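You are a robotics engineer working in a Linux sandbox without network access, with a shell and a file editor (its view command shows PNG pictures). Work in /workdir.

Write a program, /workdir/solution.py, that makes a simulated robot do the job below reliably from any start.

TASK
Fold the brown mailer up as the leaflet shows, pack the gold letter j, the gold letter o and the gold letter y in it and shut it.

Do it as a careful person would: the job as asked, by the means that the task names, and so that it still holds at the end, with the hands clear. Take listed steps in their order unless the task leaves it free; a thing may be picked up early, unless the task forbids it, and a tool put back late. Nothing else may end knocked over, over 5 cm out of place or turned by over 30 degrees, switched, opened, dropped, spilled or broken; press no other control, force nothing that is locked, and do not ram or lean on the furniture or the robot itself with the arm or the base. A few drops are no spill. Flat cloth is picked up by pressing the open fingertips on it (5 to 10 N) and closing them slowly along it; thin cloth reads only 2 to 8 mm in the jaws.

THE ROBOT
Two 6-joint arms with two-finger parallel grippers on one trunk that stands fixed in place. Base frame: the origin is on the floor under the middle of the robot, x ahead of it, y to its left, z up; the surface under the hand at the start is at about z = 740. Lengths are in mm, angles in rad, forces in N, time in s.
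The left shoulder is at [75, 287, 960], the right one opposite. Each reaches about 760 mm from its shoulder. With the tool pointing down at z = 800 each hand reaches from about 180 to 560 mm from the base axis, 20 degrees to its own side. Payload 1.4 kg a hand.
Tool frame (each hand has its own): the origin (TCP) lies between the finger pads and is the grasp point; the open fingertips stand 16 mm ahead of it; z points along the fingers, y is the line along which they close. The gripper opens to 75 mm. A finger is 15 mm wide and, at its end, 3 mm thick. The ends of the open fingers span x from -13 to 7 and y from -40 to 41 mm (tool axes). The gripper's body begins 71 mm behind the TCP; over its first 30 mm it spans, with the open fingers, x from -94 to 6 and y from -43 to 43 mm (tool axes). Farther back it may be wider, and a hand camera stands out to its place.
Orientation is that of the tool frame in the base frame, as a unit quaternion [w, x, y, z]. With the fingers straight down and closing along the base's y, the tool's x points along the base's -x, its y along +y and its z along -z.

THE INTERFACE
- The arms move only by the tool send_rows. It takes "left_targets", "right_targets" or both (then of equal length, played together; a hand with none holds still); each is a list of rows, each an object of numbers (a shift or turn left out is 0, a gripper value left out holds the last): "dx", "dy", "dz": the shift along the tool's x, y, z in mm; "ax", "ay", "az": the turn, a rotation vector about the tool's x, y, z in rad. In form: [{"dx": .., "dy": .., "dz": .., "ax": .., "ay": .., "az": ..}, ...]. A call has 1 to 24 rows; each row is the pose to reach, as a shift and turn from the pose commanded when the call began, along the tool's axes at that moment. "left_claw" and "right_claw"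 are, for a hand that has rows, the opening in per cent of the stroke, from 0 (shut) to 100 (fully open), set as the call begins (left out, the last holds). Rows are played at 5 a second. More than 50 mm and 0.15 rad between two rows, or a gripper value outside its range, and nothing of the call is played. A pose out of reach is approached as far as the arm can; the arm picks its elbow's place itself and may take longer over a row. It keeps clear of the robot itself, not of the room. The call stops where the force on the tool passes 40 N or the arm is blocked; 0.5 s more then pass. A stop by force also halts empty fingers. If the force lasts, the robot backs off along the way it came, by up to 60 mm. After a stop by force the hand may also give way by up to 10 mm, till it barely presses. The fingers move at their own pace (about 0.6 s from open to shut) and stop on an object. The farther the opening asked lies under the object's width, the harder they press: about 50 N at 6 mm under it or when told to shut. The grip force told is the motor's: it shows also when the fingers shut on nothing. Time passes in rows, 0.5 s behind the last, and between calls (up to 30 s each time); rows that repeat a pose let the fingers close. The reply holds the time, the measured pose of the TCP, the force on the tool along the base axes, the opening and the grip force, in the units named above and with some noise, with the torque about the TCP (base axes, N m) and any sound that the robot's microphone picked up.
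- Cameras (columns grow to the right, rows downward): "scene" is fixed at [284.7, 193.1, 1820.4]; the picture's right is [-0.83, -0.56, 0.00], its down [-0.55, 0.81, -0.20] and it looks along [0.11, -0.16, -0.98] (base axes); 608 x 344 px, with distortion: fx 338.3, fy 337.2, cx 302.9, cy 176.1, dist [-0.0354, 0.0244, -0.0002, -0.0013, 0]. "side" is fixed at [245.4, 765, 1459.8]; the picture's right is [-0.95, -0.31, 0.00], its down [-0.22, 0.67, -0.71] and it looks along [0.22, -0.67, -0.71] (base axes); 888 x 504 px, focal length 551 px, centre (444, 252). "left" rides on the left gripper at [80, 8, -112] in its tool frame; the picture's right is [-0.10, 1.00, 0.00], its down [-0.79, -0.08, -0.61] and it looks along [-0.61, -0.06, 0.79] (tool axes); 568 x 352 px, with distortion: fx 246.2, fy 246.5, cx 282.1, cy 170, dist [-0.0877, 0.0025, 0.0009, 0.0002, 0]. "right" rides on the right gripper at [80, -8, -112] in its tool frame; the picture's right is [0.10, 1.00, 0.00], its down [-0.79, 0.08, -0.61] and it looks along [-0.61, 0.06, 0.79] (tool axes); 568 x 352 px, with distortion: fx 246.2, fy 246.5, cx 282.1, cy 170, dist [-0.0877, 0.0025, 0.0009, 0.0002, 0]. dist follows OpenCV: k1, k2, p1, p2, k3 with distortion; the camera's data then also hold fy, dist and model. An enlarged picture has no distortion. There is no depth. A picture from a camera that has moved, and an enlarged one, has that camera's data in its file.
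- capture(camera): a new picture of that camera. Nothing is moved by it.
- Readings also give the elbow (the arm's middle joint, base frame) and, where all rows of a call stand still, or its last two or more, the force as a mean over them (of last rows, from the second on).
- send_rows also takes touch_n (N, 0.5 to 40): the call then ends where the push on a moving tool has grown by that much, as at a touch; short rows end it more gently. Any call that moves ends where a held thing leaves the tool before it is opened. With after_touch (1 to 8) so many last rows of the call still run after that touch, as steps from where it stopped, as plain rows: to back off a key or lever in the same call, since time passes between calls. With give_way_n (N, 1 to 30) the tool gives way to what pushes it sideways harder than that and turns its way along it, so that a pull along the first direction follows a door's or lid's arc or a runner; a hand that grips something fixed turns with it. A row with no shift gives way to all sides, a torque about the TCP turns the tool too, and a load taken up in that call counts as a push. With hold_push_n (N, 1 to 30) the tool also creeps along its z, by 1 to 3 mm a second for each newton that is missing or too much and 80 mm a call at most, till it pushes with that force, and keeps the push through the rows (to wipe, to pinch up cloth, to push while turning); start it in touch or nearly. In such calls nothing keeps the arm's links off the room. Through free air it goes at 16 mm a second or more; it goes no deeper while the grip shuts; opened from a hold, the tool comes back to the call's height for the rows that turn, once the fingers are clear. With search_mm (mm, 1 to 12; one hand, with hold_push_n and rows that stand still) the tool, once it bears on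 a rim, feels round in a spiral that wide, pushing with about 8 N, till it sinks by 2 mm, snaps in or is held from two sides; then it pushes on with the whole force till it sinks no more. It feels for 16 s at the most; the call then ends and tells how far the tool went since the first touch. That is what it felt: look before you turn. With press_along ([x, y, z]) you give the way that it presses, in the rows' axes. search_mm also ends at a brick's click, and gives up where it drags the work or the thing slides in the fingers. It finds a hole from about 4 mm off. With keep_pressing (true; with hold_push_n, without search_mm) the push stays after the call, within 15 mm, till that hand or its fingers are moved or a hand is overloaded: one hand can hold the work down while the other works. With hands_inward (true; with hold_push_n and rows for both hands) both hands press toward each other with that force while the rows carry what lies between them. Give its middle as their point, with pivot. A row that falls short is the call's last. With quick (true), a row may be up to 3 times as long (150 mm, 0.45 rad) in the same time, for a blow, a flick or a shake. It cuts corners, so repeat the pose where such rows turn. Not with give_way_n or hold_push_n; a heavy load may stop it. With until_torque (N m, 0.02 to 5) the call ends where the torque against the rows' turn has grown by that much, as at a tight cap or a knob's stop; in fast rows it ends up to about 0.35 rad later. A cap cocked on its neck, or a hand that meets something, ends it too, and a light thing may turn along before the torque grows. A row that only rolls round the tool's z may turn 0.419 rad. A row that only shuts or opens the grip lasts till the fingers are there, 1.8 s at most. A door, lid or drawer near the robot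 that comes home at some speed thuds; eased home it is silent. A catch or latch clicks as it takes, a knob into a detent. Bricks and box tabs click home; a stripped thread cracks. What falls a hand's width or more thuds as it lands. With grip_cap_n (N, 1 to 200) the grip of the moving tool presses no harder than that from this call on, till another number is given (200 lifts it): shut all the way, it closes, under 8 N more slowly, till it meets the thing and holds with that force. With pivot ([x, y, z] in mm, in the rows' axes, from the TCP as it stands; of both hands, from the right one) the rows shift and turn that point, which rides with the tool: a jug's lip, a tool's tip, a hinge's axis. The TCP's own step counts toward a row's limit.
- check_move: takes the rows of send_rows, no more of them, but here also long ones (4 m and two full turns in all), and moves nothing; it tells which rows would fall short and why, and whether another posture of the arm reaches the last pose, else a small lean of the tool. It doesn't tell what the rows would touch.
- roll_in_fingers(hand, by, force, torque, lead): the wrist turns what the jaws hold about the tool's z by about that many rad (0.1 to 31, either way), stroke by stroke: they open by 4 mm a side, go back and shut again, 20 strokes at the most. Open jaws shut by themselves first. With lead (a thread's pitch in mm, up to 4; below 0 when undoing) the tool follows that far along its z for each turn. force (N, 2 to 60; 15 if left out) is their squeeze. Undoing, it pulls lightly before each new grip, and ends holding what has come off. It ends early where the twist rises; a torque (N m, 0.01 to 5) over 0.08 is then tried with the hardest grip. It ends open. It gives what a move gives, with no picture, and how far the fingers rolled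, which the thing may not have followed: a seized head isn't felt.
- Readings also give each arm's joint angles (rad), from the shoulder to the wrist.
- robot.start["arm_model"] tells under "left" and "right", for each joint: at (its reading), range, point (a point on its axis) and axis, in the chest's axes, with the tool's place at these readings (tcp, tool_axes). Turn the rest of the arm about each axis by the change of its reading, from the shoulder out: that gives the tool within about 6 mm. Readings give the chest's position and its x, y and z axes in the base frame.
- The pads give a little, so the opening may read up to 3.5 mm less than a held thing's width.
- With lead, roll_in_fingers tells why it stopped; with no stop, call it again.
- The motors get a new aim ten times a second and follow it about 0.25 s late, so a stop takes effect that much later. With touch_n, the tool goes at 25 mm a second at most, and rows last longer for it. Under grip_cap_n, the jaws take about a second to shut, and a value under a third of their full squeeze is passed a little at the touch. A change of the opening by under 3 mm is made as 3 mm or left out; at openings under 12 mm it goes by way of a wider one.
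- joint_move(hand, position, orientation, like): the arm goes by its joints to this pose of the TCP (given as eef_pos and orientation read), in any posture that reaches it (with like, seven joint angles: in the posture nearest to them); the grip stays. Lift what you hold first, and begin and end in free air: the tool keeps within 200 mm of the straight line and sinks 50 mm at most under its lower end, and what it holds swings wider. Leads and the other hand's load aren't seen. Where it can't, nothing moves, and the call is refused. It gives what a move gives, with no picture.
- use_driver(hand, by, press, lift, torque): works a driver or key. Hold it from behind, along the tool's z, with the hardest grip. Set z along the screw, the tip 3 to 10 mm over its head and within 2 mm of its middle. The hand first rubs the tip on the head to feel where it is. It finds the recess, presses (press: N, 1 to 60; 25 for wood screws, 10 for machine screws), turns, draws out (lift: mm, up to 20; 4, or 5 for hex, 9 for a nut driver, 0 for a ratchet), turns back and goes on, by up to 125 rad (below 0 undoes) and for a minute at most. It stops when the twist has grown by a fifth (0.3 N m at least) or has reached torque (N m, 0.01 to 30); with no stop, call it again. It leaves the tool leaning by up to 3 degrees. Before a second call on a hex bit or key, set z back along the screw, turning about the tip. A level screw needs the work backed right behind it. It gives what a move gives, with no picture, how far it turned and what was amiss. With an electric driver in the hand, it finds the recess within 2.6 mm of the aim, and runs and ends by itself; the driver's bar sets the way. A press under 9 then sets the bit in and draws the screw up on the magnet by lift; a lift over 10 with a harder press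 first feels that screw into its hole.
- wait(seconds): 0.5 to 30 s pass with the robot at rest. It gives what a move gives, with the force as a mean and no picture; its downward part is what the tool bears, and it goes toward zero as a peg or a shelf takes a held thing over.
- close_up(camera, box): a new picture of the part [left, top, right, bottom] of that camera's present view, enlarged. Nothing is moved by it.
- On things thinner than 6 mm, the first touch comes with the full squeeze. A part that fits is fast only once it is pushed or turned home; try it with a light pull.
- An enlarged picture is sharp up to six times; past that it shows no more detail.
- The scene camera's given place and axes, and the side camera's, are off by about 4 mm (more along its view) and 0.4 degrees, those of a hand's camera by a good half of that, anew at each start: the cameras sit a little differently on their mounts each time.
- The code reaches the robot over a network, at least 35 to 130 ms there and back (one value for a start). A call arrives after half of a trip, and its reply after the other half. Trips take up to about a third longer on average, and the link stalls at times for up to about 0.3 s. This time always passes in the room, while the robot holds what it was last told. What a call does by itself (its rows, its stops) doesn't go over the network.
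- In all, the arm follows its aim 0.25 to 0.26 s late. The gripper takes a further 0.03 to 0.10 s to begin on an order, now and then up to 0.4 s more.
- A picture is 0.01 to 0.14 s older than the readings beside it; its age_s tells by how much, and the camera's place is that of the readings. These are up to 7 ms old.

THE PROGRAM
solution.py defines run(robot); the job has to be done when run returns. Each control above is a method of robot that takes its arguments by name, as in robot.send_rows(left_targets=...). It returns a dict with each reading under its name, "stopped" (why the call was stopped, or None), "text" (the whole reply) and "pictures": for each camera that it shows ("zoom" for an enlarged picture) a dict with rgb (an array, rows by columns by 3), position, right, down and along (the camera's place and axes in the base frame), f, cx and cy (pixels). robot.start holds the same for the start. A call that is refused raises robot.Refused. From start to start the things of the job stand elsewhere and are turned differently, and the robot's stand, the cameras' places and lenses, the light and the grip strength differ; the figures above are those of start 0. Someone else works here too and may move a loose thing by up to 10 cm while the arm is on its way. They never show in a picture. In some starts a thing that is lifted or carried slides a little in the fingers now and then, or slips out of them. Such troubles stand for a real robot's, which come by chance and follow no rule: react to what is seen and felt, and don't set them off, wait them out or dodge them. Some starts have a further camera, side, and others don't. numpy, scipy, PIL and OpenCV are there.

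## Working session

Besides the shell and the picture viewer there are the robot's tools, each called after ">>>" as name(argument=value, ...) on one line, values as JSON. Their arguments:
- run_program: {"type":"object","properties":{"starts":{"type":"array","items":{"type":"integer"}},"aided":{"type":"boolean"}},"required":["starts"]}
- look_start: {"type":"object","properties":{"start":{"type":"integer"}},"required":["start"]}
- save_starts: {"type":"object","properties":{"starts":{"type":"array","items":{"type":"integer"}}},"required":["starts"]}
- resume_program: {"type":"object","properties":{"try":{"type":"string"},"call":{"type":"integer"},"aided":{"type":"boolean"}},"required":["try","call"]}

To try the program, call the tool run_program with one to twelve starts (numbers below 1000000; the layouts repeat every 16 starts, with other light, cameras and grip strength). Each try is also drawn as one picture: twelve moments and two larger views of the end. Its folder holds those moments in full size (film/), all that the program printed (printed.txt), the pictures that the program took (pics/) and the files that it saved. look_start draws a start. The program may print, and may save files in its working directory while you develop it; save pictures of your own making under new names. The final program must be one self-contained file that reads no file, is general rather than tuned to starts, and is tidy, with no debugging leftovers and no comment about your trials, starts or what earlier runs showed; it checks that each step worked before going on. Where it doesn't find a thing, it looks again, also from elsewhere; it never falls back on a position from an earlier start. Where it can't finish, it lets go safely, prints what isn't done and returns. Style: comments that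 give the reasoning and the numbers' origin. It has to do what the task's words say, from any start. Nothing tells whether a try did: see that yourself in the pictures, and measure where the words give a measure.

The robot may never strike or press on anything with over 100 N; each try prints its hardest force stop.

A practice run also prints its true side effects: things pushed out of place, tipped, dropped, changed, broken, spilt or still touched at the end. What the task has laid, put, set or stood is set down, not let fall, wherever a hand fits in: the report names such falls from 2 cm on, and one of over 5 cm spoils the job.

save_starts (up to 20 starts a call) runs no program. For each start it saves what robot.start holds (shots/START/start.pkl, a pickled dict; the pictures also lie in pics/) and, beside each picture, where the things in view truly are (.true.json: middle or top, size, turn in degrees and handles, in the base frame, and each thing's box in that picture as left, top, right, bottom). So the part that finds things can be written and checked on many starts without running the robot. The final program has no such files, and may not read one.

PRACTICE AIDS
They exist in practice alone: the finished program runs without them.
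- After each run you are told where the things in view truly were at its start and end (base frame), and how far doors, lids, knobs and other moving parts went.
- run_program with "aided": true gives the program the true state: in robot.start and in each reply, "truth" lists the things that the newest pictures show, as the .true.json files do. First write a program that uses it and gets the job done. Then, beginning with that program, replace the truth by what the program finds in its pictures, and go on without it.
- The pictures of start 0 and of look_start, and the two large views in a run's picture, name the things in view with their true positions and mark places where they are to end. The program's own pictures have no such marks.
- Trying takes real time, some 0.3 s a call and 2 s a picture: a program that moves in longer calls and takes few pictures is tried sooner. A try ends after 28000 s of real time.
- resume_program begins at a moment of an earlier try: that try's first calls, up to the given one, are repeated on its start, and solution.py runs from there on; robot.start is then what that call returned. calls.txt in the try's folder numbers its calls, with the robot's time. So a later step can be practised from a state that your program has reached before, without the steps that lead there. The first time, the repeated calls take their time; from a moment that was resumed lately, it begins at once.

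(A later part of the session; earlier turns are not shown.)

```bash
cd /workdir/dev && cat k1_geom.py k2_model.py k3_vision.py
```

```text
import contextlib
import itertools
import re

import numpy as np
import cv2
from scipy.ndimage import map_coordinates
from scipy.optimize import least_squares
from scipy.spatial import cKDTree
from scipy.spatial.transform import Rotation

TABLE = 740.0          # height of the table top
DEG = np.pi / 180


# --------------------------------------------------------------------------
# Poses are 4 x 4 matrices, in mm.
# --------------------------------------------------------------------------

def rot(vector):
    angle = float(np.linalg.norm(vector))
    if angle < 1e-12:
        return np.eye(3)
    x, y, z = np.asarray(vector, float) / angle
    k = np.array([[0, -z, y], [z, 0, -x], [-y, x, 0]])
    return np.eye(3) + np.sin(angle) * k + (1 - np.cos(angle)) * k @ k


def rx(a):
    return np.array([[1, 0, 0], [0, np.cos(a), -np.sin(a)], [0, np.sin(a), np.cos(a)]])


def ry(a):
    return np.array([[np.cos(a), 0, np.sin(a)], [0, 1, 0], [-np.sin(a), 0, np.cos(a)]])


def rz(a):
    return np.array([[np.cos(a), -np.sin(a), 0], [np.sin(a), np.cos(a), 0], [0, 0, 1]])


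def rotvec(matrix):
    return Rotation.from_matrix(matrix).as_rotvec()


def unit(vector):
    vector = np.asarray(vector, float)
    return vector / np.linalg.norm(vector)


def pose(position=(0, 0, 0), matrix=None):
    result = np.eye(4)
    result[:3, 3] = position
    if matrix is not None:
        result[:3, :3] = matrix
    return result


def inv(t):
    return pose(-t[:3, :3].T @ t[:3, 3], t[:3, :3].T)


def apply(t, points):
    return np.asarray(points, float) @ t[:3, :3].T + t[:3, 3]


def twist(x):
    return pose(x[:3], rot(x[3:]))


def untwist(t):
    return np.r_[t[:3, 3], rotvec(t[:3, :3])]


def shifted(t, offset):
    return pose(offset) @ t


def between(a, b, share):
    turn = rotvec(a[:3, :3].T @ b[:3, :3])
    return pose(a[:3, 3] + share * (b[:3, 3] - a[:3, 3]), a[:3, :3] @ rot(share * turn))


def gap(a, b, radius=100):
    """How far two poses are apart, at most, for a point within radius of their origin."""
    step = untwist(inv(a) @ b)
    return np.linalg.norm(step[:3]) + radius * np.linalg.norm(step[3:])


def hinge(point, axis, angle):
    matrix = rot(np.asarray(axis, float) * angle)
    return pose(np.asarray(point, float) - matrix @ point, matrix)


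def from_quaternion(q):
    return Rotation.from_quat([q[1], q[2], q[3], q[0]]).as_matrix()


def to_quaternion(matrix):
    x, y, z, w = Rotation.from_matrix(matrix).as_quat()
    return [float(w), float(x), float(y), float(z)]


# --------------------------------------------------------------------------
# The arm.  Lengths and ranges are those of robot.start["arm_model"].
# Joints: swing, shoulder, elbow, wrist pitch, wrist yaw, roll, with the signs
# made alike for both arms.  side is +1 for the left and -1 for the right.
# --------------------------------------------------------------------------

UPPER_ARM, FOREARM, FOREARM_KINK, WRIST_LINK = 264.0, 252.2, 0.2402, 74.0
WRIST_TO_TCP = np.array([44.0, 0.0, 166.4])
JOINT_LOW = np.array([-2.5, -1.53, 0.24, -1.535, -1.535, -2.059])
JOINT_HIGH = np.array([2.5, 2.05, 3.05, 1.535, 1.535, 2.059])


def arm_root(side):
    return np.array([60.0, 300.0 * side, 960.0])


def arm_points(side, q):
    """Shoulder, elbow, wrist pitch joint, wrist centre, and the tool's pose."""
    swing = rz(q[0])
    angles = (q[1], q[1] + q[2] - FOREARM_KINK, q[1] + q[2] + q[3])
    points = [arm_root(side) + 20 * swing[:, 0]]
    for length, angle in zip((UPPER_ARM, FOREARM, WRIST_LINK), angles):
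        points.append(points[-1] + length * (swing @ [np.sin(angle), 0, np.cos(angle)]))
    matrix = swing @ ry(angles[2]) @ rx(q[4]) @ rz(q[5])
    return points, pose(points[-1] + matrix @ WRIST_TO_TCP, matrix)


def forward(side, q):
    return arm_points(side, q)[1]


def inverse(side, tool):
    """Joint angles for a tool pose, and how far (rad) they are inside their ranges."""
    wrist = tool[:3, 3] - tool[:3, :3] @ WRIST_TO_TCP - arm_root(side)
    swing = np.arctan2(wrist[1], wrist[0])
    local = rz(-swing) @ tool[:3, :3]
    pitch = np.arctan2(local[0, 2], local[2, 2]) % (2 * np.pi)
    yaw = -np.arcsin(np.clip(local[1, 2], -1, 1))
    roll = np.arctan2(local[1, 0], local[1, 1])
    out = np.hypot(wrist[0], wrist[1]) - 20 - WRIST_LINK * np.sin(pitch)
    up = wrist[2] - WRIST_LINK * np.cos(pitch)
    span = np.hypot(out, up)
    bend = np.arccos(np.clip((span ** 2 - UPPER_ARM ** 2 - FOREARM ** 2) / (2 * UPPER_ARM * FOREARM), -1, 1))
    shoulder = np.arctan2(out, up) - np.arctan2(FOREARM * np.sin(bend), UPPER_ARM + FOREARM * np.cos(bend))
    elbow = bend + FOREARM_KINK
    q = np.array([swing, shoulder, elbow, pitch - shoulder - elbow, yaw, roll])
    stretch = (UPPER_ARM + FOREARM - span) / 150
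    return q, min((q - JOINT_LOW).min(), (JOINT_HIGH - q).min(), stretch)


def read_joints(reply, hand, side):
    q = reply[hand + "_joint angles"]
    return np.array([-side * q[0], q[1], q[3], q[4], -side * (q[5] - np.pi / 2), -side * q[6]])
from k1_geom import *  # DEV

# --------------------------------------------------------------------------
# The mailer.  Its frame has the origin on the table under the middle of the
# floor, u toward the lid, v to the left.  The figures were measured on
# enlarged pictures of the flat blank; the creases lie in the card's mid-plane.
# --------------------------------------------------------------------------

CARD = 3.0
WALL_U, WALL_HEIGHT = 61.5, 74.5          # creases of the front and back wall
EAR_V, EAR_END = 95.0, 152.3
SIDE_V, RIM_V, INNER_V, SIDE_END = 98.3, 173.3, 180.1, 252.5
LID_U, TUCK_U, TUCK_END = 136.0, 256.0, 324.7
WING_V, WING_END = 86.0, 152.0


def mirrored(half):
    return half + [(u, -v) for u, v in reversed(half)]


def make_panels():
    """name: (parent, a point of the crease, its axis, corners when flat)."""
    panels = {
        "floor": (None, None, None, mirrored([(-WALL_U, SIDE_V), (WALL_U, SIDE_V)])),
        "front": ("floor", (-WALL_U, 0), (0, 1),
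                  mirrored([(-127.3, 5), (-131, 8.7), (-LID_U, 10), (-LID_U, EAR_V), (-WALL_U, EAR_V)])),
        "back": ("floor", (WALL_U, 0), (0, -1), mirrored([(WALL_U, EAR_V), (LID_U, EAR_V)])),
        "lid": ("back", (LID_U, 0), (0, -1), mirrored([(LID_U, WING_V), (TUCK_U, WING_V)])),
        "tuck": ("lid", (TUCK_U, 0), (0, -1),
                 mirrored([(TUCK_U, 82), (304.7, 82), (312.4, 80.5), (318.8, 76.1), (323.2, 69.7), (TUCK_END, 62)])),
    }
    ear = [(134, EAR_V), (132, 127.7), (118, EAR_END), (68.3, EAR_END), (64.3, 148.3), (64.3, EAR_V)]
    wing = [(139, WING_V), (142, 103), (150, 118), (160, 129.5), (170, 139), (189, WING_END), (225.7, WING_END),
            (249.4, WING_V)]
    inner = [(58.3, INNER_V), (55.7, SIDE_END), (44, SIDE_END), (42.5, 255.7), (22, 255.7), (20.5, SIDE_END)]
    for s in (1, -1):
        for name, parent, crease, corners in (
                ("front ear", "front", EAR_V, [(-u, v) for u, v in ear]),
                ("back ear", "back", EAR_V, ear),
                ("wing", "lid", WING_V, wing),
                ("outer", "floor", SIDE_V, [(-62.5, SIDE_V), (-62.5, RIM_V), (62.5, RIM_V), (62.5, SIDE_V)]),
                ("rim", ("outer", s), RIM_V, [(-58.5, RIM_V), (-58.3, INNER_V), (58.3, INNER_V), (58.5, RIM_V)]),
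                ("inner", ("rim", s), INNER_V,
                 inner + [(-u, v) for u, v in reversed(inner)])):
            panels[name, s] = (parent, (0, s * crease), (s, 0), [(u, s * v) for u, v in corners])
    return panels


PANELS = make_panels()


def panel_poses(angles):
    """Where each panel has gone from its flat place, for crease angles in degrees."""
    poses = {"floor": np.eye(4)}
    for name, (parent, point, axis, _) in PANELS.items():
        if parent is not None:
            poses[name] = poses[parent] @ hinge(np.array([*point, CARD / 2]), (*axis, 0), angles.get(name, 0) * DEG)
    return poses


def card_clearance(points, angles):
    """Least distance of points to the panels that are off the table, each taken as a rectangle."""
    least = np.inf
    for name, place in panel_poses(angles).items():
        if not np.allclose(place, np.eye(4)):
            corners, local = np.array(PANELS[name][3]), apply(inv(place), points)
            beyond = np.maximum([*corners.min(0), 0] - local, local - [*corners.max(0), CARD])
            least = min(least, np.linalg.norm(np.maximum(beyond, 0), axis=1).min())
    return least


def panel_edge(corners):
    """Points every 5 mm round a panel, and the edge's direction there (zero within 3 mm of a corner)."""
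    corners = np.c_[corners, np.zeros(len(corners))]
    points, directions = [], []
    for a, b in zip(corners, np.roll(corners, -1, 0)):
        length = np.linalg.norm(b - a)
        steps = np.linspace(3, length - 3, int(length / 5)) if length > 10 else []
        points += [a] + [a + s * unit(b - a) for s in steps]
        directions += [np.zeros(3)] + [unit(b - a)] * len(steps)
    return np.array(points), np.array(directions)


EDGES = {name: panel_edge(panel[3]) for name, panel in PANELS.items()}


def edge_points(box, angles):
    """For each panel, the points of its edge on its lower and on its upper face."""
    return [apply(box @ place, EDGES[name][0] + [[[0, 0, 0]], [[0, 0, CARD]]])
            for name, place in panel_poses(angles).items()]


def edge_directions(box, angles):
    return np.concatenate([EDGES[name][1] @ (box @ place)[:3, :3].T for name, place in panel_poses(angles).items()])


def station(x, y, degrees):
    return pose([x, y, TABLE], rz(degrees * DEG))


def heading_of(place):
    return np.degrees(np.arctan2(place[1, 0], place[0, 0]))
from k2_model import *  # DEV

# --------------------------------------------------------------------------
# Pictures.  Colours are told by the logarithm of red over blue, which shadows
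# do not change: 0 on the grey table, about 0.45 on card, over 1 on gold.
# --------------------------------------------------------------------------


def camera_pose(picture):
    left, _, right = np.linalg.svd(np.array([picture["right"], picture["down"], picture["along"]], float).T)
    return pose(picture["position"], left @ right)


def sample(layer, at, outside=0.0):
    return map_coordinates(layer, np.moveaxis(at, -1, 0)[::-1], order=1, cval=outside, output=float)


class Photo:
    def __init__(self, picture, camera):
        self.picture, self.camera = picture, camera
        red, green, blue = np.moveaxis(picture["rgb"].astype(np.float32) + 8, 2, 0)
        hue, leaf = np.log(red / blue), np.log(green / np.sqrt(red * blue))
        # The cameras' colour casts are smaller than the card's hue, so the table can be told and made grey.
        table = (green > 60) & (np.abs(hue - 0.05) < 0.25) & (np.abs(leaf) < 0.15)
        cast = np.median(hue[table]) if table.sum() > 500 else 0.05
        self.brown, self.grey = red - blue * np.exp(cast), (red + green + blue) / 3
        hue, leaf = cv2.blur(hue - cast, (2, 2)), cv2.blur(leaf, (2, 2))
        self.card = np.clip((hue - 0.12) / 0.16, 0, 1)
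        self.gold = np.clip((hue - 0.7) / 0.25, 0, 1) * np.clip((leaf - 0.1) / 0.1, 0, 1)
        self.clear = np.ones(red.shape, np.uint8)      # 0 where the robot is in the way

    def pixels(self, points):
        seen, lens = apply(inv(self.camera), points), self.picture
        x, y = np.moveaxis(seen[..., :2] / np.maximum(seen[..., 2:], 10), -1, 0)
        if lens.get("dist") is not None:
            k1, k2, p1, p2, k3 = lens["dist"]
            r2 = np.minimum(x * x + y * y, 2.8)        # the lens model folds back far outside the picture
            k = 1 + k1 * r2 + k2 * r2 ** 2 + k3 * r2 ** 3
            x, y = x * k + 2 * p1 * x * y + p2 * (r2 + 2 * x * x), y * k + p1 * (r2 + 2 * y * y) + 2 * p2 * x * y
        return np.stack([lens["cx"] + lens["f"] * x, lens["cy"] + lens.get("fy", lens["f"]) * y], -1)

    def hide(self, points):
        cv2.fillConvexPoly(self.clear, cv2.convexHull(self.pixels(points).astype(np.int32)), 0)

    def shape(self, box, angles):
        """The mailer's silhouette."""
        mask = np.zeros_like(self.clear)
        for faces in edge_points(box, angles):
            for face in self.pixels(faces):
                cv2.fillPoly(mask, [np.round(face * 8).astype(np.int32)], 1, shift=3)
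        return mask

    def evidence(self):
        """Above zero where there is card, below where there is none, zero where that cannot be seen."""
        return (2 * self.card - 1) * self.clear


def level_grid(centre, half, step):
    """Points of a level square; columns run along x, rows along y."""
    ticks = np.arange(-round(half / step), round(half / step) + 1) * step
    return centre + np.stack(np.broadcast_arrays(ticks[None], ticks[:, None], 0), -1)


def search_mailer(photo, box, angles, radius, turns):
    """The place within radius of box, turned by one of turns (degrees), where the silhouette best covers card.
    Both are laid out on the table's plane in cells of 4 mm."""
    seen = sample(photo.evidence(), photo.pixels(level_grid(box[:3, 3], 400 + radius, 4))).astype(np.float32)
    eye, best = photo.camera[:3, 3], (-np.inf, box)
    for turn in turns:
        trial = box @ pose(matrix=rz(turn * DEG))
        shape = np.zeros((201, 201), np.float32)
        for faces in edge_points(trial, angles):
            cast = eye + (faces[1] - eye) * (eye[2] - TABLE) / (eye[2] - faces[1][:, 2:])
            cv2.fillPoly(shape, [np.round((cast - trial[:3, 3])[:, :2] / 4 + 100).astype(np.int32)], 1)
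        # Card in a border of 20 mm counts against a place, or any brown furniture would fit.
        scores = cv2.matchTemplate(seen, 2 * shape - cv2.dilate(shape, np.ones((11, 11))), cv2.TM_CCORR)
        _, score, _, cell = cv2.minMaxLoc(scores)
        if score > best[0]:
            best = score, shifted(trial, [*(np.array(cell) - len(scores) // 2) * 4, 0])
    return best[1]


def rim_of(photo, box, angles):
    """The edge points that lie on the silhouette in plain view: face, number, pixel and outward direction."""
    points, directions = np.concatenate(edge_points(box, angles), 1), edge_directions(box, angles)
    at = photo.pixels(points)
    along = photo.pixels(points[0] + directions) - at[0]
    length = np.linalg.norm(along, axis=1)
    numbers = np.tile(np.flatnonzero(length > 0.35 * length[length > 0].mean()), 2)      # not seen end on
    across = along[numbers][:, ::-1] * [1, -1] / length[numbers, None] * np.repeat([1, -1], len(numbers) // 2)[:, None]
    faces = ((at[:, numbers] * across).sum(2)).argmax(0)
    at, shape = at[faces, numbers], photo.shape(box, angles)
    keep = np.all([sample(shape, at + k * across) < 0.3 for k in (2, 4.5, 7)]
                  + [sample(photo.clear, at + k * across) > 0.9 for k in (-6, 6)], 0)
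    return faces[keep], numbers[keep], at[keep], across[keep]


def find_edges(photo, at, across, reach):
    """Seek the step from card to table within reach pixels across each rim point.  Gives its offset, or nan.
    The wider the search, the broader a band of card it asks for, to pass over other things' brown edges."""
    band = max(8, reach)       # in half pixels
    steps = np.arange(-2 * reach - band, 2 * reach + band + 1) / 2
    lines = at[:, None] + across[:, None] * steps[:, None]
    brown, grey, clear = (np.mean([sample(layer, lines + k * across[:, None, ::-1] * [1, -1]) for k in (-1, 0, 1)], 0)
                          for layer in (photo.brown, photo.grey, photo.clear))
    hue = np.where(clear > 0.9, np.clip(brown / (grey + 1), 0, 0.45), np.nan)
    windows = np.lib.stride_tricks.sliding_window_view(hue, 2 * band + 1, axis=1)
    drop = np.nan_to_num(windows[..., 1:band - 2].mean(2) - windows[..., band + 3:-1].mean(2))
    best = np.argmax(drop - 0.002 * np.abs(steps[band:-band]), 1)
    rows, near = np.arange(len(at))[:, None], best[:, None] + band + np.arange(-8, 9)
    weight = np.maximum(-np.diff(brown[rows, near]), 0) ** 2 + 1e-9
    offset = (weight * (steps[near[:, 1:]] - 0.25)).sum(1) / weight.sum(1)
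    return np.where(drop[rows[:, 0], best] > 0.18, offset, np.nan)


ON_TABLE = np.array([40, 40, 0.1, 1e-4, 1e-4, 0.3])      # how far the mailer's pose may be off: mm and rad
IN_SCENE = np.array([40, 40, 6, 0.007, 0.007, 0.3])      # with the stated errors of the scene camera
IN_HAND = np.array([50, 50, 50, 0.3, 0.3, 0.3])


class Fit:
    """The mailer's pose and crease angles that fit a photo's edges.  Of so many rim points, a share is met."""

    def __init__(self, photo, box, angles, spread, play=None, reaches=(14, 7, 4, 3)):
        play = play or {}      # by how many degrees some panels may be off their angles
        scale = np.r_[spread, list(play.values())]

        def state(x):
            moved = x * scale
            return box @ twist(moved[:6]), {**angles, **{n: angles.get(n, 0) + a for n, a in zip(play, moved[6:])}}

        x = np.zeros(len(scale))
        for reach in reaches:
            faces, numbers, at, across = rim_of(photo, *state(x))
            offset = find_edges(photo, at, across, reach)
            good = np.isfinite(offset)
            found = (at * across).sum(1) + offset

            def misfit(x):
                points = np.concatenate(edge_points(*state(x)), 1)[faces[good], numbers[good]]
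                off = ((photo.pixels(points) * across[good]).sum(1) - found[good]) / max(reach / 6, 0.6)
                return np.r_[np.sign(off) * np.sqrt(np.log1p(off ** 2)), x]      # stray edges count little

            fit = least_squares(misfit, x, max_nfev=8, ftol=1e-3, x_scale="jac")
            x = fit.x
        self.box, self.angles = state(x)
        self.points = len(at)
        self.share = (np.abs(fit.fun[:-len(x)]) < 1.4).sum() / max(self.points, 30)
        self.information = (fit.jac.T @ fit.jac / np.outer(scale, scale))[:6, :6]


def panel_angle(photo, box, angles, name, trials):
    """The one of trials at which the panel explains most card; where nothing tells, the nearest to angles."""
    evidence = photo.evidence()
    return max(trials, key=lambda angle: (evidence * photo.shape(box, {**angles, name: angle})).sum()
               - 0.5 * abs(angle - angles.get(name, 0)))
```

```bash
cd /workdir && cat runs/054_start96/log.txt; cat dev/dry.py; cat dev/k5_letters.py
```

```text
369  look moved [-0.1  0.5  0.2] err [-3.   0.3  0.1] share 0.95 172
371 wall held l [-19.  94.  22.] F [1. 0. 2.] w 8.6 box[388. 195.  24.] t0 
372  look moved [ 1.  -1.1  0.2] err [-2.9 -0.4  0.3] share 0.97 184
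375  look moved [ 3.7  1.7 -0.2] err [-1.5  0.6 -0.5] share 0.87 162
377 under r [ -18. -174.   32.] F [-1. -2.  1.] w 5.3 box[383. 172.  22.] t0 Rt=3 Ri=26 Ro=26
378 up r [ -21. -113.   63.] F [-3. -2. -1.] w 5.3 box[382. 174.  22.] t0 Rt=-0 Ri=16 Ro=79
379 follow [ 1. -2.  4.] r [ -23. -120.   63.] F [ 0. -1. -2.] w 44.2 box[381. 175.  22.] t0 
379    r 3.7 phi -172 box[381. 175.  22.] t0 Rt=-0 Ro=88 Ri=16
380 follow [ 4. -3.  7.] r [ -26. -116.   78.] F [ 1. -1. -1.] w 44.2 box[381. 174.  22.] t0 
380    r 12.0 phi 16 box[381. 174.  22.] t0 Rt=0 Ri=17 Ro=90
381 follow [ 4. -6.  4.] r [ -23. -109.   91.] F [ 2. -0. -1.] w 44.2 box[381. 174.  22.] t0 
381    r 26.4 phi 24 box[381. 174.  22.] t0 Rt=3 Ri=22 Ro=90
382 follow [ 6. -9.  3.] r [ -24. -102.   89.] F [-1. -3.  0.] w 43.9 box[381. 174.  22.] t0 
382    r 28.4 phi 40 box[381. 174.  22.] t0 Rt=8 Ri=32 Ro=90
383 follow [ 7. -9.  2.] r [-24. -97.  84.] F [-1. -2.  4.] w 44.2 box[381. 174.  22.] t0 
383    r 28.2 phi 55 box[381. 174.  22.] t0 Rt=14 Ri=45 Ro=90
384 follow [ 8. -7.  1.] r [-24. -94.  77.] F [ 1. -1.  6.] w 44.4 box[381. 174.  22.] t0 
384    r 27.6 phi 71 box[381. 174.  22.] t0 Rt=23 Ri=55 Ro=90
385 follow [ 9. -3.  5.] r [-24. -93.  63.] F [-2. -1.  4.] w 44.4 box[381. 174.  22.] t0 
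385    r 28.1 phi 101 box[381. 174.  22.] t0 Rt=56 Ro=90 Ri=60
386 follow [9. 3. 6.] r [-23. -93.  55.] F [-2.  0.  4.] w 44.4 box[381. 174.  22.] t0 
386    r 31.6 phi 118 box[381. 174.  22.] t0 Rt=76 Ro=90 Ri=57
387 follow [9. 9. 9.] r [-22. -94.  44.] F [-1. -0.  2.] w 40.6 box[381. 174.  22.] t0 
387    r 38.0 phi 137 box[381. 174.  22.] t0 Rt=94 Ro=89 Ri=54
388 follow [ 7. 11.  5.] r [-20. -84.  42.] F [-2. -1.  1.] w 31.7 box[383. 172.  22.] t0 
388    r 45.4 phi 135 box[383. 172.  22.] t0 Rt=94 Ri=51 Ro=89
389 follow [ 4.  9. -7.] r [-19. -79.  39.] F [-1. -2.  3.] w 36.0 box[383. 172.  22.] t0 
389    r 54.2 phi 134 box[383. 172.  22.] t0 Ri=48 Rt=96 Ro=90
390 shut r [-16. -89.  30.] F [-4. -3.  5.] w 21.4 box[383. 173.  22.] t0 Ri=72 Ro=90 Rt=92
391  * stopped in row 6 (right hand): the held thing left the tool; the commanded pose is now the measured one
392 ease r [ 12. -93.  30.] F [ 2.  2. -0.] w 13.7 box[391. 178.  24.] t1 Ri=106 Ro=90 Rt=70
393 press lead 78 r [  9. -90.  17.] F [-6. -3. 19.] w 14.2 box[390. 177.  24.] t1 Ro=90 Ri=106 Rt=70
394 jaws 0.0 g50 r [ 10. -91.  17.] F [-4. -3. 20.] w 8.6 box[390. 178.  24.] t0 Ro=90 Ri=106 Rt=75
395  * heard: click, click
395 jaws 10.0 g6 r [ 11. -91.  16.] F [-5. -3. 19.] w 10.6 box[390. 179.  25.] t0 Ro=90 Ri=90 Rt=91
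396 off r [ 13. -91.  20.] F [-1. -1.  0.] w 9.8 box[390. 179.  25.] t0 Ro=90 Ri=90 Rt=91
"""Dry run of solution.py on a perfect kinematic robot: reach margins, hand-hand and hand-card clearance."""
import sys,pickle,runpy,os,traceback,builtins
sys.path.insert(0,'/workdir/dev')
from k4_arm import *
def hand_sdf(P,w):
    x,y,z=P.T; a=np.abs(y)-w/2
    th=np.maximum(3+(16-z)*.152,6.5+(-7-z)*.44)
    fin=np.max([-a,(a-th)*.92,z-16,x-7,((-6-x)*71+(z-16)*88)/113,-68-z,-94-x],0)
    box=lambda c,h: np.linalg.norm(np.maximum(np.abs(P-c)-h,0),axis=1)+np.minimum((np.abs(P-c)-h).max(1),0)
    mot=np.maximum(np.hypot(x+44,y)-32,np.abs(z+150)-70)
    return fin,np.min([box([-44,0,-76],[50,45,8]),mot,box([86,0,-120],[16,22,15]),box([30,0,-122],[50,12,7])],0)
def hand_pts(w):
    p=[]
    for s in(1,-1):
        for z in np.arange(16,-69,-7.):
            th=max(3+(16-z)*.152,6.5+(-7-z)*.44)
            for x in np.linspace(max(-6-(16-z)*88/71,-94),7,6): p+=[[x,s*w/2,z],[x,s*(w/2+th),z]]
    p+=[[x,y,z] for x in np.linspace(-94,6,6) for y in(-45,0,45) for z in(-68,-84)]
    p+=[[-44+32*np.cos(a),32*np.sin(a),z] for a in np.arange(8)*.785 for z in np.arange(-90,-230,-20)]
    p+=[[x,y,z] for x in(20,45,70,102) for y in(-20,20) for z in(-105,-135)]
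    return np.array(p)
def samples(c):
    c=np.array(c,np.float32); g=np.array([(u,v) for u in np.arange(c[:,0].min(),c[:,0].max(),4) for v in np.arange(c[:,1].min(),c[:,1].max(),4) if cv2.pointPolygonTest(c,(float(u),float(v)),False)>=0])
    e=np.concatenate([np.linspace(a,b,int(np.linalg.norm(b-a)/3)+2) for a,b in zip(c,np.roll(c,-1,0))])
    g=np.r_[g,e]; return np.c_[g,np.full(len(g),1.5)]
SAMP={n:samples(p[3]) for n,p in PANELS.items()}
class Refused(Exception): pass
WORST={}
class Fake:
    Refused=Refused; dry=True; work=None
    def __init__(s,start,reads):
        s.start=start; s.T=reads; s.n=0; s.w={'left':75,'right':75}
    def rep(s):
        s.n+=1
        r=dict(stopped=None,text='',truth=[],pictures={c:p for c,p in s.start['pictures'].items()},time_s=s.n); r['pictures']['zoom']=r['pictures']['scene']
        st=[f.name for f in traceback.extract_stack()]; fw=max([0]+[v for k,v in dict(straddle=60,hold_wall=9,pinch=2.4,raise_wall=2.4,hold_lid=2.4,pack=10).items() if k in st and 'travel' not in st or k=='pack' and k in st])
        if 'seat_tabs' in st: r['heard']='click'
        for h,T in s.T.items():
            r.update({h+'_eef_pos':T[:3,3].tolist(),h+'_orientation':to_quaternion(T[:3,:3]),h+'_wrist_force':[0,0,0],h+'_ft_torque':[0,0,0],h+'_width':max(s.w[h],fw),h+'_grasp_force':0})
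        return r
    def flag(s,kind,val,info=''):
        fr=tuple(f.lineno for f in traceback.extract_stack() if f.filename.endswith('solution.py') and f.name not in('move','play','go','g','travel','approach','run','<module>','attempt','park','reach'))
        nm=[f.name for f in traceback.extract_stack() if f.filename.endswith('solution.py') and f.name not in('move','play','go','g')][-1]
        k=(getattr(s.work,'stage',''),nm,fr[-1:],kind)
        if k not in WORST or val<WORST[k][0]: WORST[k]=(val,s.n,info)
    def chk(s,h,T):
        side=1 if h=='left' else -1; oh='left' if h=='right' else 'right'
        q,m=inverse(side,T); b=beam_clearance(side,T); o=s.T[oh]; w=np.array([[-46,0,z] for z in(-160,-178,-195)])
        d=np.linalg.norm(apply(T,w)[:,None]-apply(o,w)[None],axis=2).min()-135
        if m<.04: s.flag(h[0]+' joint',m*100,q.round(2))
        if b<5: s.flag(h[0]+' beam',b)
        if d<5: s.flag(h[0]+' wrists',d)
        W=s.work
        if W is None: return
        A,B=(W.left,W.right) if side>0 else (W.right,W.left)
        Tt,Ot=true_tool(side,A.errors,T),true_tool(-side,B.errors,o)
        if np.linalg.norm(Tt[:3,3]-Ot[:3,3])<400:
            d=np.min(hand_sdf(apply(inv(Ot)@Tt,hand_pts(s.w[h])),s.w[oh]))
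            if d<12: s.flag(h[0]+' hands',d)
        P=apply(Tt,hand_pts(s.w[h])); low=P[hand_pts(s.w[h])[:,2]<-30][:,2].min()-TABLE
        if low<5 and os.environ.get('CARD'): s.flag(h[0]+' table',low)
        if os.environ.get('CARD'):
            for n,M in panel_poses(W.angles).items():
                if n=='floor' or abs(M[2,2]-1)<1e-6 and abs(M[2,3])<1e-3: continue
                P=apply(inv(Tt)@W.box@M,SAMP[n]); f,bd=hand_sdf(P,s.w[h]); f=np.where(P[:,2]>-12,99,f)
                d=min(f.min(),bd.min())
                if d<1.5: s.flag(h[0]+' card '+str(n),d)
    def joint_move(s,hand,position,orientation):
        s.T[hand]=pose(position,from_quaternion(orientation)); s.chk(hand,s.T[hand]); return s.rep()
    def send_rows(s,**k):
        T0=dict(s.T); hs=[h for h in s.T if h+'_targets' in k]
        for h in hs:
            if h+'_claw' in k: s.w[h]=k[h+'_claw']*.75
        for i in range(len(k[hs[0]+'_targets'])):
            for h in hs:
                row=k[h+'_targets'][i]; s.T[h]=T0[h]@twist(np.array([row.get(a,0) for a in('dx','dy','dz','ax','ay','az')],float))
            for h in hs: s.chk(h,s.T[h])
        return s.rep()
    def capture(s,**k): return {a:b for a,b in s.rep().items() if a in('stopped','text','truth','pictures')}
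    close_up=capture
    def __getattr__(s,n): return lambda **k:s.rep()
st=pickle.load(open(f'/workdir/shots/{sys.argv[1]}/start.pkl','rb'))
d=pickle.load(open(sys.argv[2],'rb'))['arms'] if len(sys.argv)>2 else {h:dict(command=Arm(h,st).read) for h in('left','right')}
os.makedirs('/tmp/dry',exist_ok=True); os.chdir('/tmp/dry'); 
F=Fake(st,{h:d[h]['command'] for h in d})
runpy.run_path('/workdir/solution.py')['run'](F)
for k,v in WORST.items(): print('!!',k[0],k[1],*k[2],k[3],'%.0f'%v[0],'call',v[1],v[2],file=sys.stderr)
print('dry ok, calls',F.n,file=sys.stderr)
from k4_arm import *  # DEV

# --------------------------------------------------------------------------
# The letters: flat prisms whose strokes have round ends.  Their centre lines
# were measured on enlarged pictures; a letter's frame lies on its underside.
# --------------------------------------------------------------------------

LETTER_THICK, STROKE = 16.0, 7.7


def centre_line(corners):
    return np.concatenate([np.linspace(a, b, int(np.hypot(*np.subtract(a, b)) / 1.2) + 2)
                           for a, b in zip(corners, corners[1:])])


LETTERS = {
    "j": centre_line([(14.3, 20.8), (14.3, -8), (12, -15), (7, -19.5), (0, -20.8), (-7, -19.5), (-12, -15), (-14.3, -9)]),
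    "o": centre_line([(14.8 * np.cos(a), 20.8 * np.sin(a)) for a in np.linspace(0, 2 * np.pi, 25)]),
    "y": centre_line([(0, -20.8), (0, -0.5), (14.8, 20.8), (0, -0.5), (-14.8, 20.8)]),
}
PAD = np.array([-3.5, 0, 8.5])         # middle of the part of a finger that meets a letter (tool axes)


class Letter:
    def __init__(self, name, line, place, score=0.0):
        self.name, self.line, self.place, self.score = name, line, place, score

    def points(self, place=None):
        return apply(self.place if place is None else place, np.pad(self.line[::3], ((0, 0), (0, 1))))


def search_letter(photo, guess, radius, turn):
    """Where, within radius and turn (degrees) of the guess, gold best fills the letter's shape and leaves a border
    of 5 mm free.  A perfect match scores 1.  Only what is gold from underside to top is the letter's footprint."""
    def search(place, radius, step, turns):
        grid = level_grid(place[:3, 3], radius + 36, step)
        gold = np.min([sample(photo.gold, photo.pixels(grid + [0, 0, z])) for z in (0, 8, LETTER_THICK)], 0)
        for heading in heading_of(place) + turns:
            off = cKDTree(guess.line).query((level_grid(0, 36, step) @ rz(heading * DEG))[..., :2])[0] - STROKE
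            shape = np.clip(-off / step, -1, 1) * (off < 5)
            scores = cv2.matchTemplate(gold.astype(np.float32), shape.astype(np.float32), cv2.TM_CCORR)
            _, score, _, cell = cv2.minMaxLoc(scores)
            at = place[:3, 3] + [*(np.array(cell) - len(scores) // 2) * step, 0]
            yield Letter(guess.name, guess.line, pose(at, rz(heading * DEG)), score / shape[shape > 0].sum())

    rough = max(search(guess.place, radius, 2, np.arange(-turn, turn + 1, 12)), key=lambda letter: letter.score)
    return max(search(rough.place, 4, 0.75, np.arange(-10, 11, 2)), key=lambda letter: letter.score)


def read_letters(views, radius, least):
    """The letters that are seen near some spots.  views: (photo, spot).  The best matches take their places first,
    since a j also fits much of an o.  A j may lie on its face."""
    shapes = [*LETTERS.items(), ("j", LETTERS["j"] * [-1, 1])]
    matches = [search_letter(photo, Letter(name, line, pose(spot)), radius, 180)
               for photo, spot in views for name, line in shapes]
    found = {}
    for letter in sorted(matches, key=lambda letter: -letter.score):
        if letter.score > least and all(gap(letter.place, other.place, 0) > 20 for other in found.values()):
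            found.setdefault(letter.name, letter)
    return found


def letter_grips(letter):
    """(cost, frame, width) of grips from outside; the jaws close along the frame's y.
    A grip is good if the pads meet square faces, also when they are 4 mm off."""
    grips = []
    for turn in range(0, 180, 15):
        along, across = (letter.line @ rz(turn * DEG)[:2, :2]).T

        def contacts(at):
            past_pad = np.maximum(np.abs(along - at) - 10, 0)
            bulge = np.where(past_pad < STROKE, np.sqrt(np.abs(STROKE ** 2 - past_pad ** 2)), -np.inf)
            low, high = np.argmin(across - bulge), np.argmax(across + bulge)
            return across[low] - bulge[low], across[high] + bulge[high], max(past_pad[[low, high]]) / STROKE

        found = []
        for at in np.arange(along.min() + 2, along.max() - 1, 2.0):
            low, high, slant = np.array([contacts(at + off) for off in (0, -4, 4)]).T
            if slant[0] < 0.3 and slant.max() < 0.6 and np.ptp(high - low) < 5:
                width = high[0] - low[0]
                frame = pose(matrix=rz(turn * DEG)) @ pose([at, (low[0] + high[0]) / 2, 0])
                found.append((2 * slant.mean() + abs(at) / 60 + max(width - 45, 0) / 25, frame, width))
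        for narrow in (True, False):
            grips += sorted((g for g in found if (g[2] < 30) == narrow), key=lambda g: g[0])[:1]
    return grips


def wall_clearance(points):
    """Least distance of points (mailer's frame; last but one axis) to the standing walls, lid and wings."""
    points = np.abs(points) * [0, 1, 0] + points * [1, 0, 1]
    slabs = (([-63, 0, 0], [-60, 100, 78]), ([-63, 90, 0], [63, 100, 78]), ([60, 0, 0], [63, 90, 266]),
             ([60, 0, 78], [63, WING_END, 192]))
    return np.min([np.linalg.norm(np.maximum(np.maximum(low - points, points - high), 0), axis=-1).min(-1)
                   for low, high in slabs], 0)


def gap_to(points, others):
    """Least level distance from points (last but one axis) to the strokes of other letters."""
    if not others:
        return np.full(points.shape[:-2], 50.0)
    distance = cKDTree(np.concatenate(others)[:, :2]).query(points[..., :2])[0]
    return distance.min(-1) - STROKE


def pad_at(frame, lean, height=LETTER_THICK / 2 + 2):
    axes = attitude(0, lean)
    return frame @ pose([0, 0, height] - axes @ PAD, axes)


def backed_off(tool, distance):
    return tool @ pose([0, 0, -distance])


def pick_choices(arm, letter, box, others):
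    """(cost, frame on the letter, width, lean) of the ways in which the arm can take a letter, best first."""
    choices = []
    for cost, grip, width in letter_grips(letter):
        points = hand_points(min(width + 22, 75))
        for frame in (grip, grip @ pose(matrix=rz(np.pi))):
            for lean in (5, 15, 25, 33, 40, 46):
                tool = pad_at(letter.place @ frame, lean)
                if inverse(arm.side, tool)[1] < 0:
                    continue
                room = min(arm.margin(t) for t in (tool, backed_off(tool, 95)))
                placed = apply(tool, points)
                free = min(gap_to(placed[placed[:, 2] < letter.place[2, 3] + LETTER_THICK + 3], others),
                           *(wall_clearance(apply(inv(box) @ backed_off(tool, d), points)) - 6 for d in (0, 50, 95)))
                if room > 0.02 and free > 2:
                    choices.append((cost + abs(lean - 25) / 30 + max(0.15 - room, 0) * 10 + max(8 - free, 0) / 4,
                                    frame, width, lean))
    return sorted(choices, key=lambda choice: choice[0])


def place_choice(arm, letter, frame, width, lean, box, slot, packed):
    """(cost, tool, the letter's pose) in the mailer's frame for setting a held letter down near v = slot.
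    It stays 12 mm off the walls, where wings and tuck come down.  The fingers are thick at their roots,
    so near a side wall they have to lean toward it; the letter then settles by up to a centimetre."""
    spots = np.array([(u, v, CARD) for u in range(-36, 37, 6) for v in slot + np.arange(-32, 33, 4)])
    points = hand_points(width + 10)
    held = inv(pad_at(frame, lean))
    rim = np.concatenate([letter.points(held @ pose(STROKE * rz(a)[:, 0])) for a in np.arange(6) * np.pi / 3])
    best = (np.inf, None, None)
    for heading in range(-105, 106, 15):
        lying = pose(matrix=rz(heading * DEG)) @ inv(frame)
        strokes = letter.points(lying) + spots[:, None]
        inside = np.min([strokes[..., 0] + 60, 66 - strokes[..., 0], 90 - np.abs(strokes[..., 1])], 0).min(1) - STROKE
        cost = (np.maximum(13 - inside, 0) / 2 + np.maximum(5 - gap_to(strokes, packed) + STROKE, 0) / 3
                + ((lying[1, 3] + spots[:, 1] - slot) / 7) ** 2)
        good = np.argsort(cost)[:50]
        for tilt, bank in itertools.product((0, -8, 8, -16, 16), (0, 9, 17, 25) if slot else (0, -9, 9)):
            axes = attitude(heading, lean + tilt, bank * np.sign(slot + 1))
            tool = pose(-axes @ PAD, axes)
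            tool[2, 3] -= apply(tool, np.r_[rim, points[:12]])[:, 2].min()
            slanted = (tilt ** 2 + bank ** 2) / 20 ** 2
            if cost[good[0]] + slanted > best[0] or inverse(arm.side, box @ shifted(tool, [0, slot, 0]))[1] < -0.2:
                continue
            hand = apply(tool, points) + spots[good, None]
            low = hand[:, hand[0, :, 2] < CARD + LETTER_THICK + 3]
            total = (cost[good] + slanted + np.maximum(14 - wall_clearance(hand), 0) ** 2 / 16
                     + np.maximum(3 - gap_to(low, packed), 0) / 3)
            for k in np.argsort(total)[:8]:
                if total[k] >= best[0]:
                    break
                there = shifted(tool, spots[good[k]])
                room = min(inverse(arm.side, box @ shifted(there, [0, 0, z]))[1] for z in (0, 100))
                price = total[k] + max(0.2 - room, 0) * 12
                if room > 0.08 and price < best[0]:
                    best = (price, there, shifted(lying, spots[good[k]]))
    return best
```

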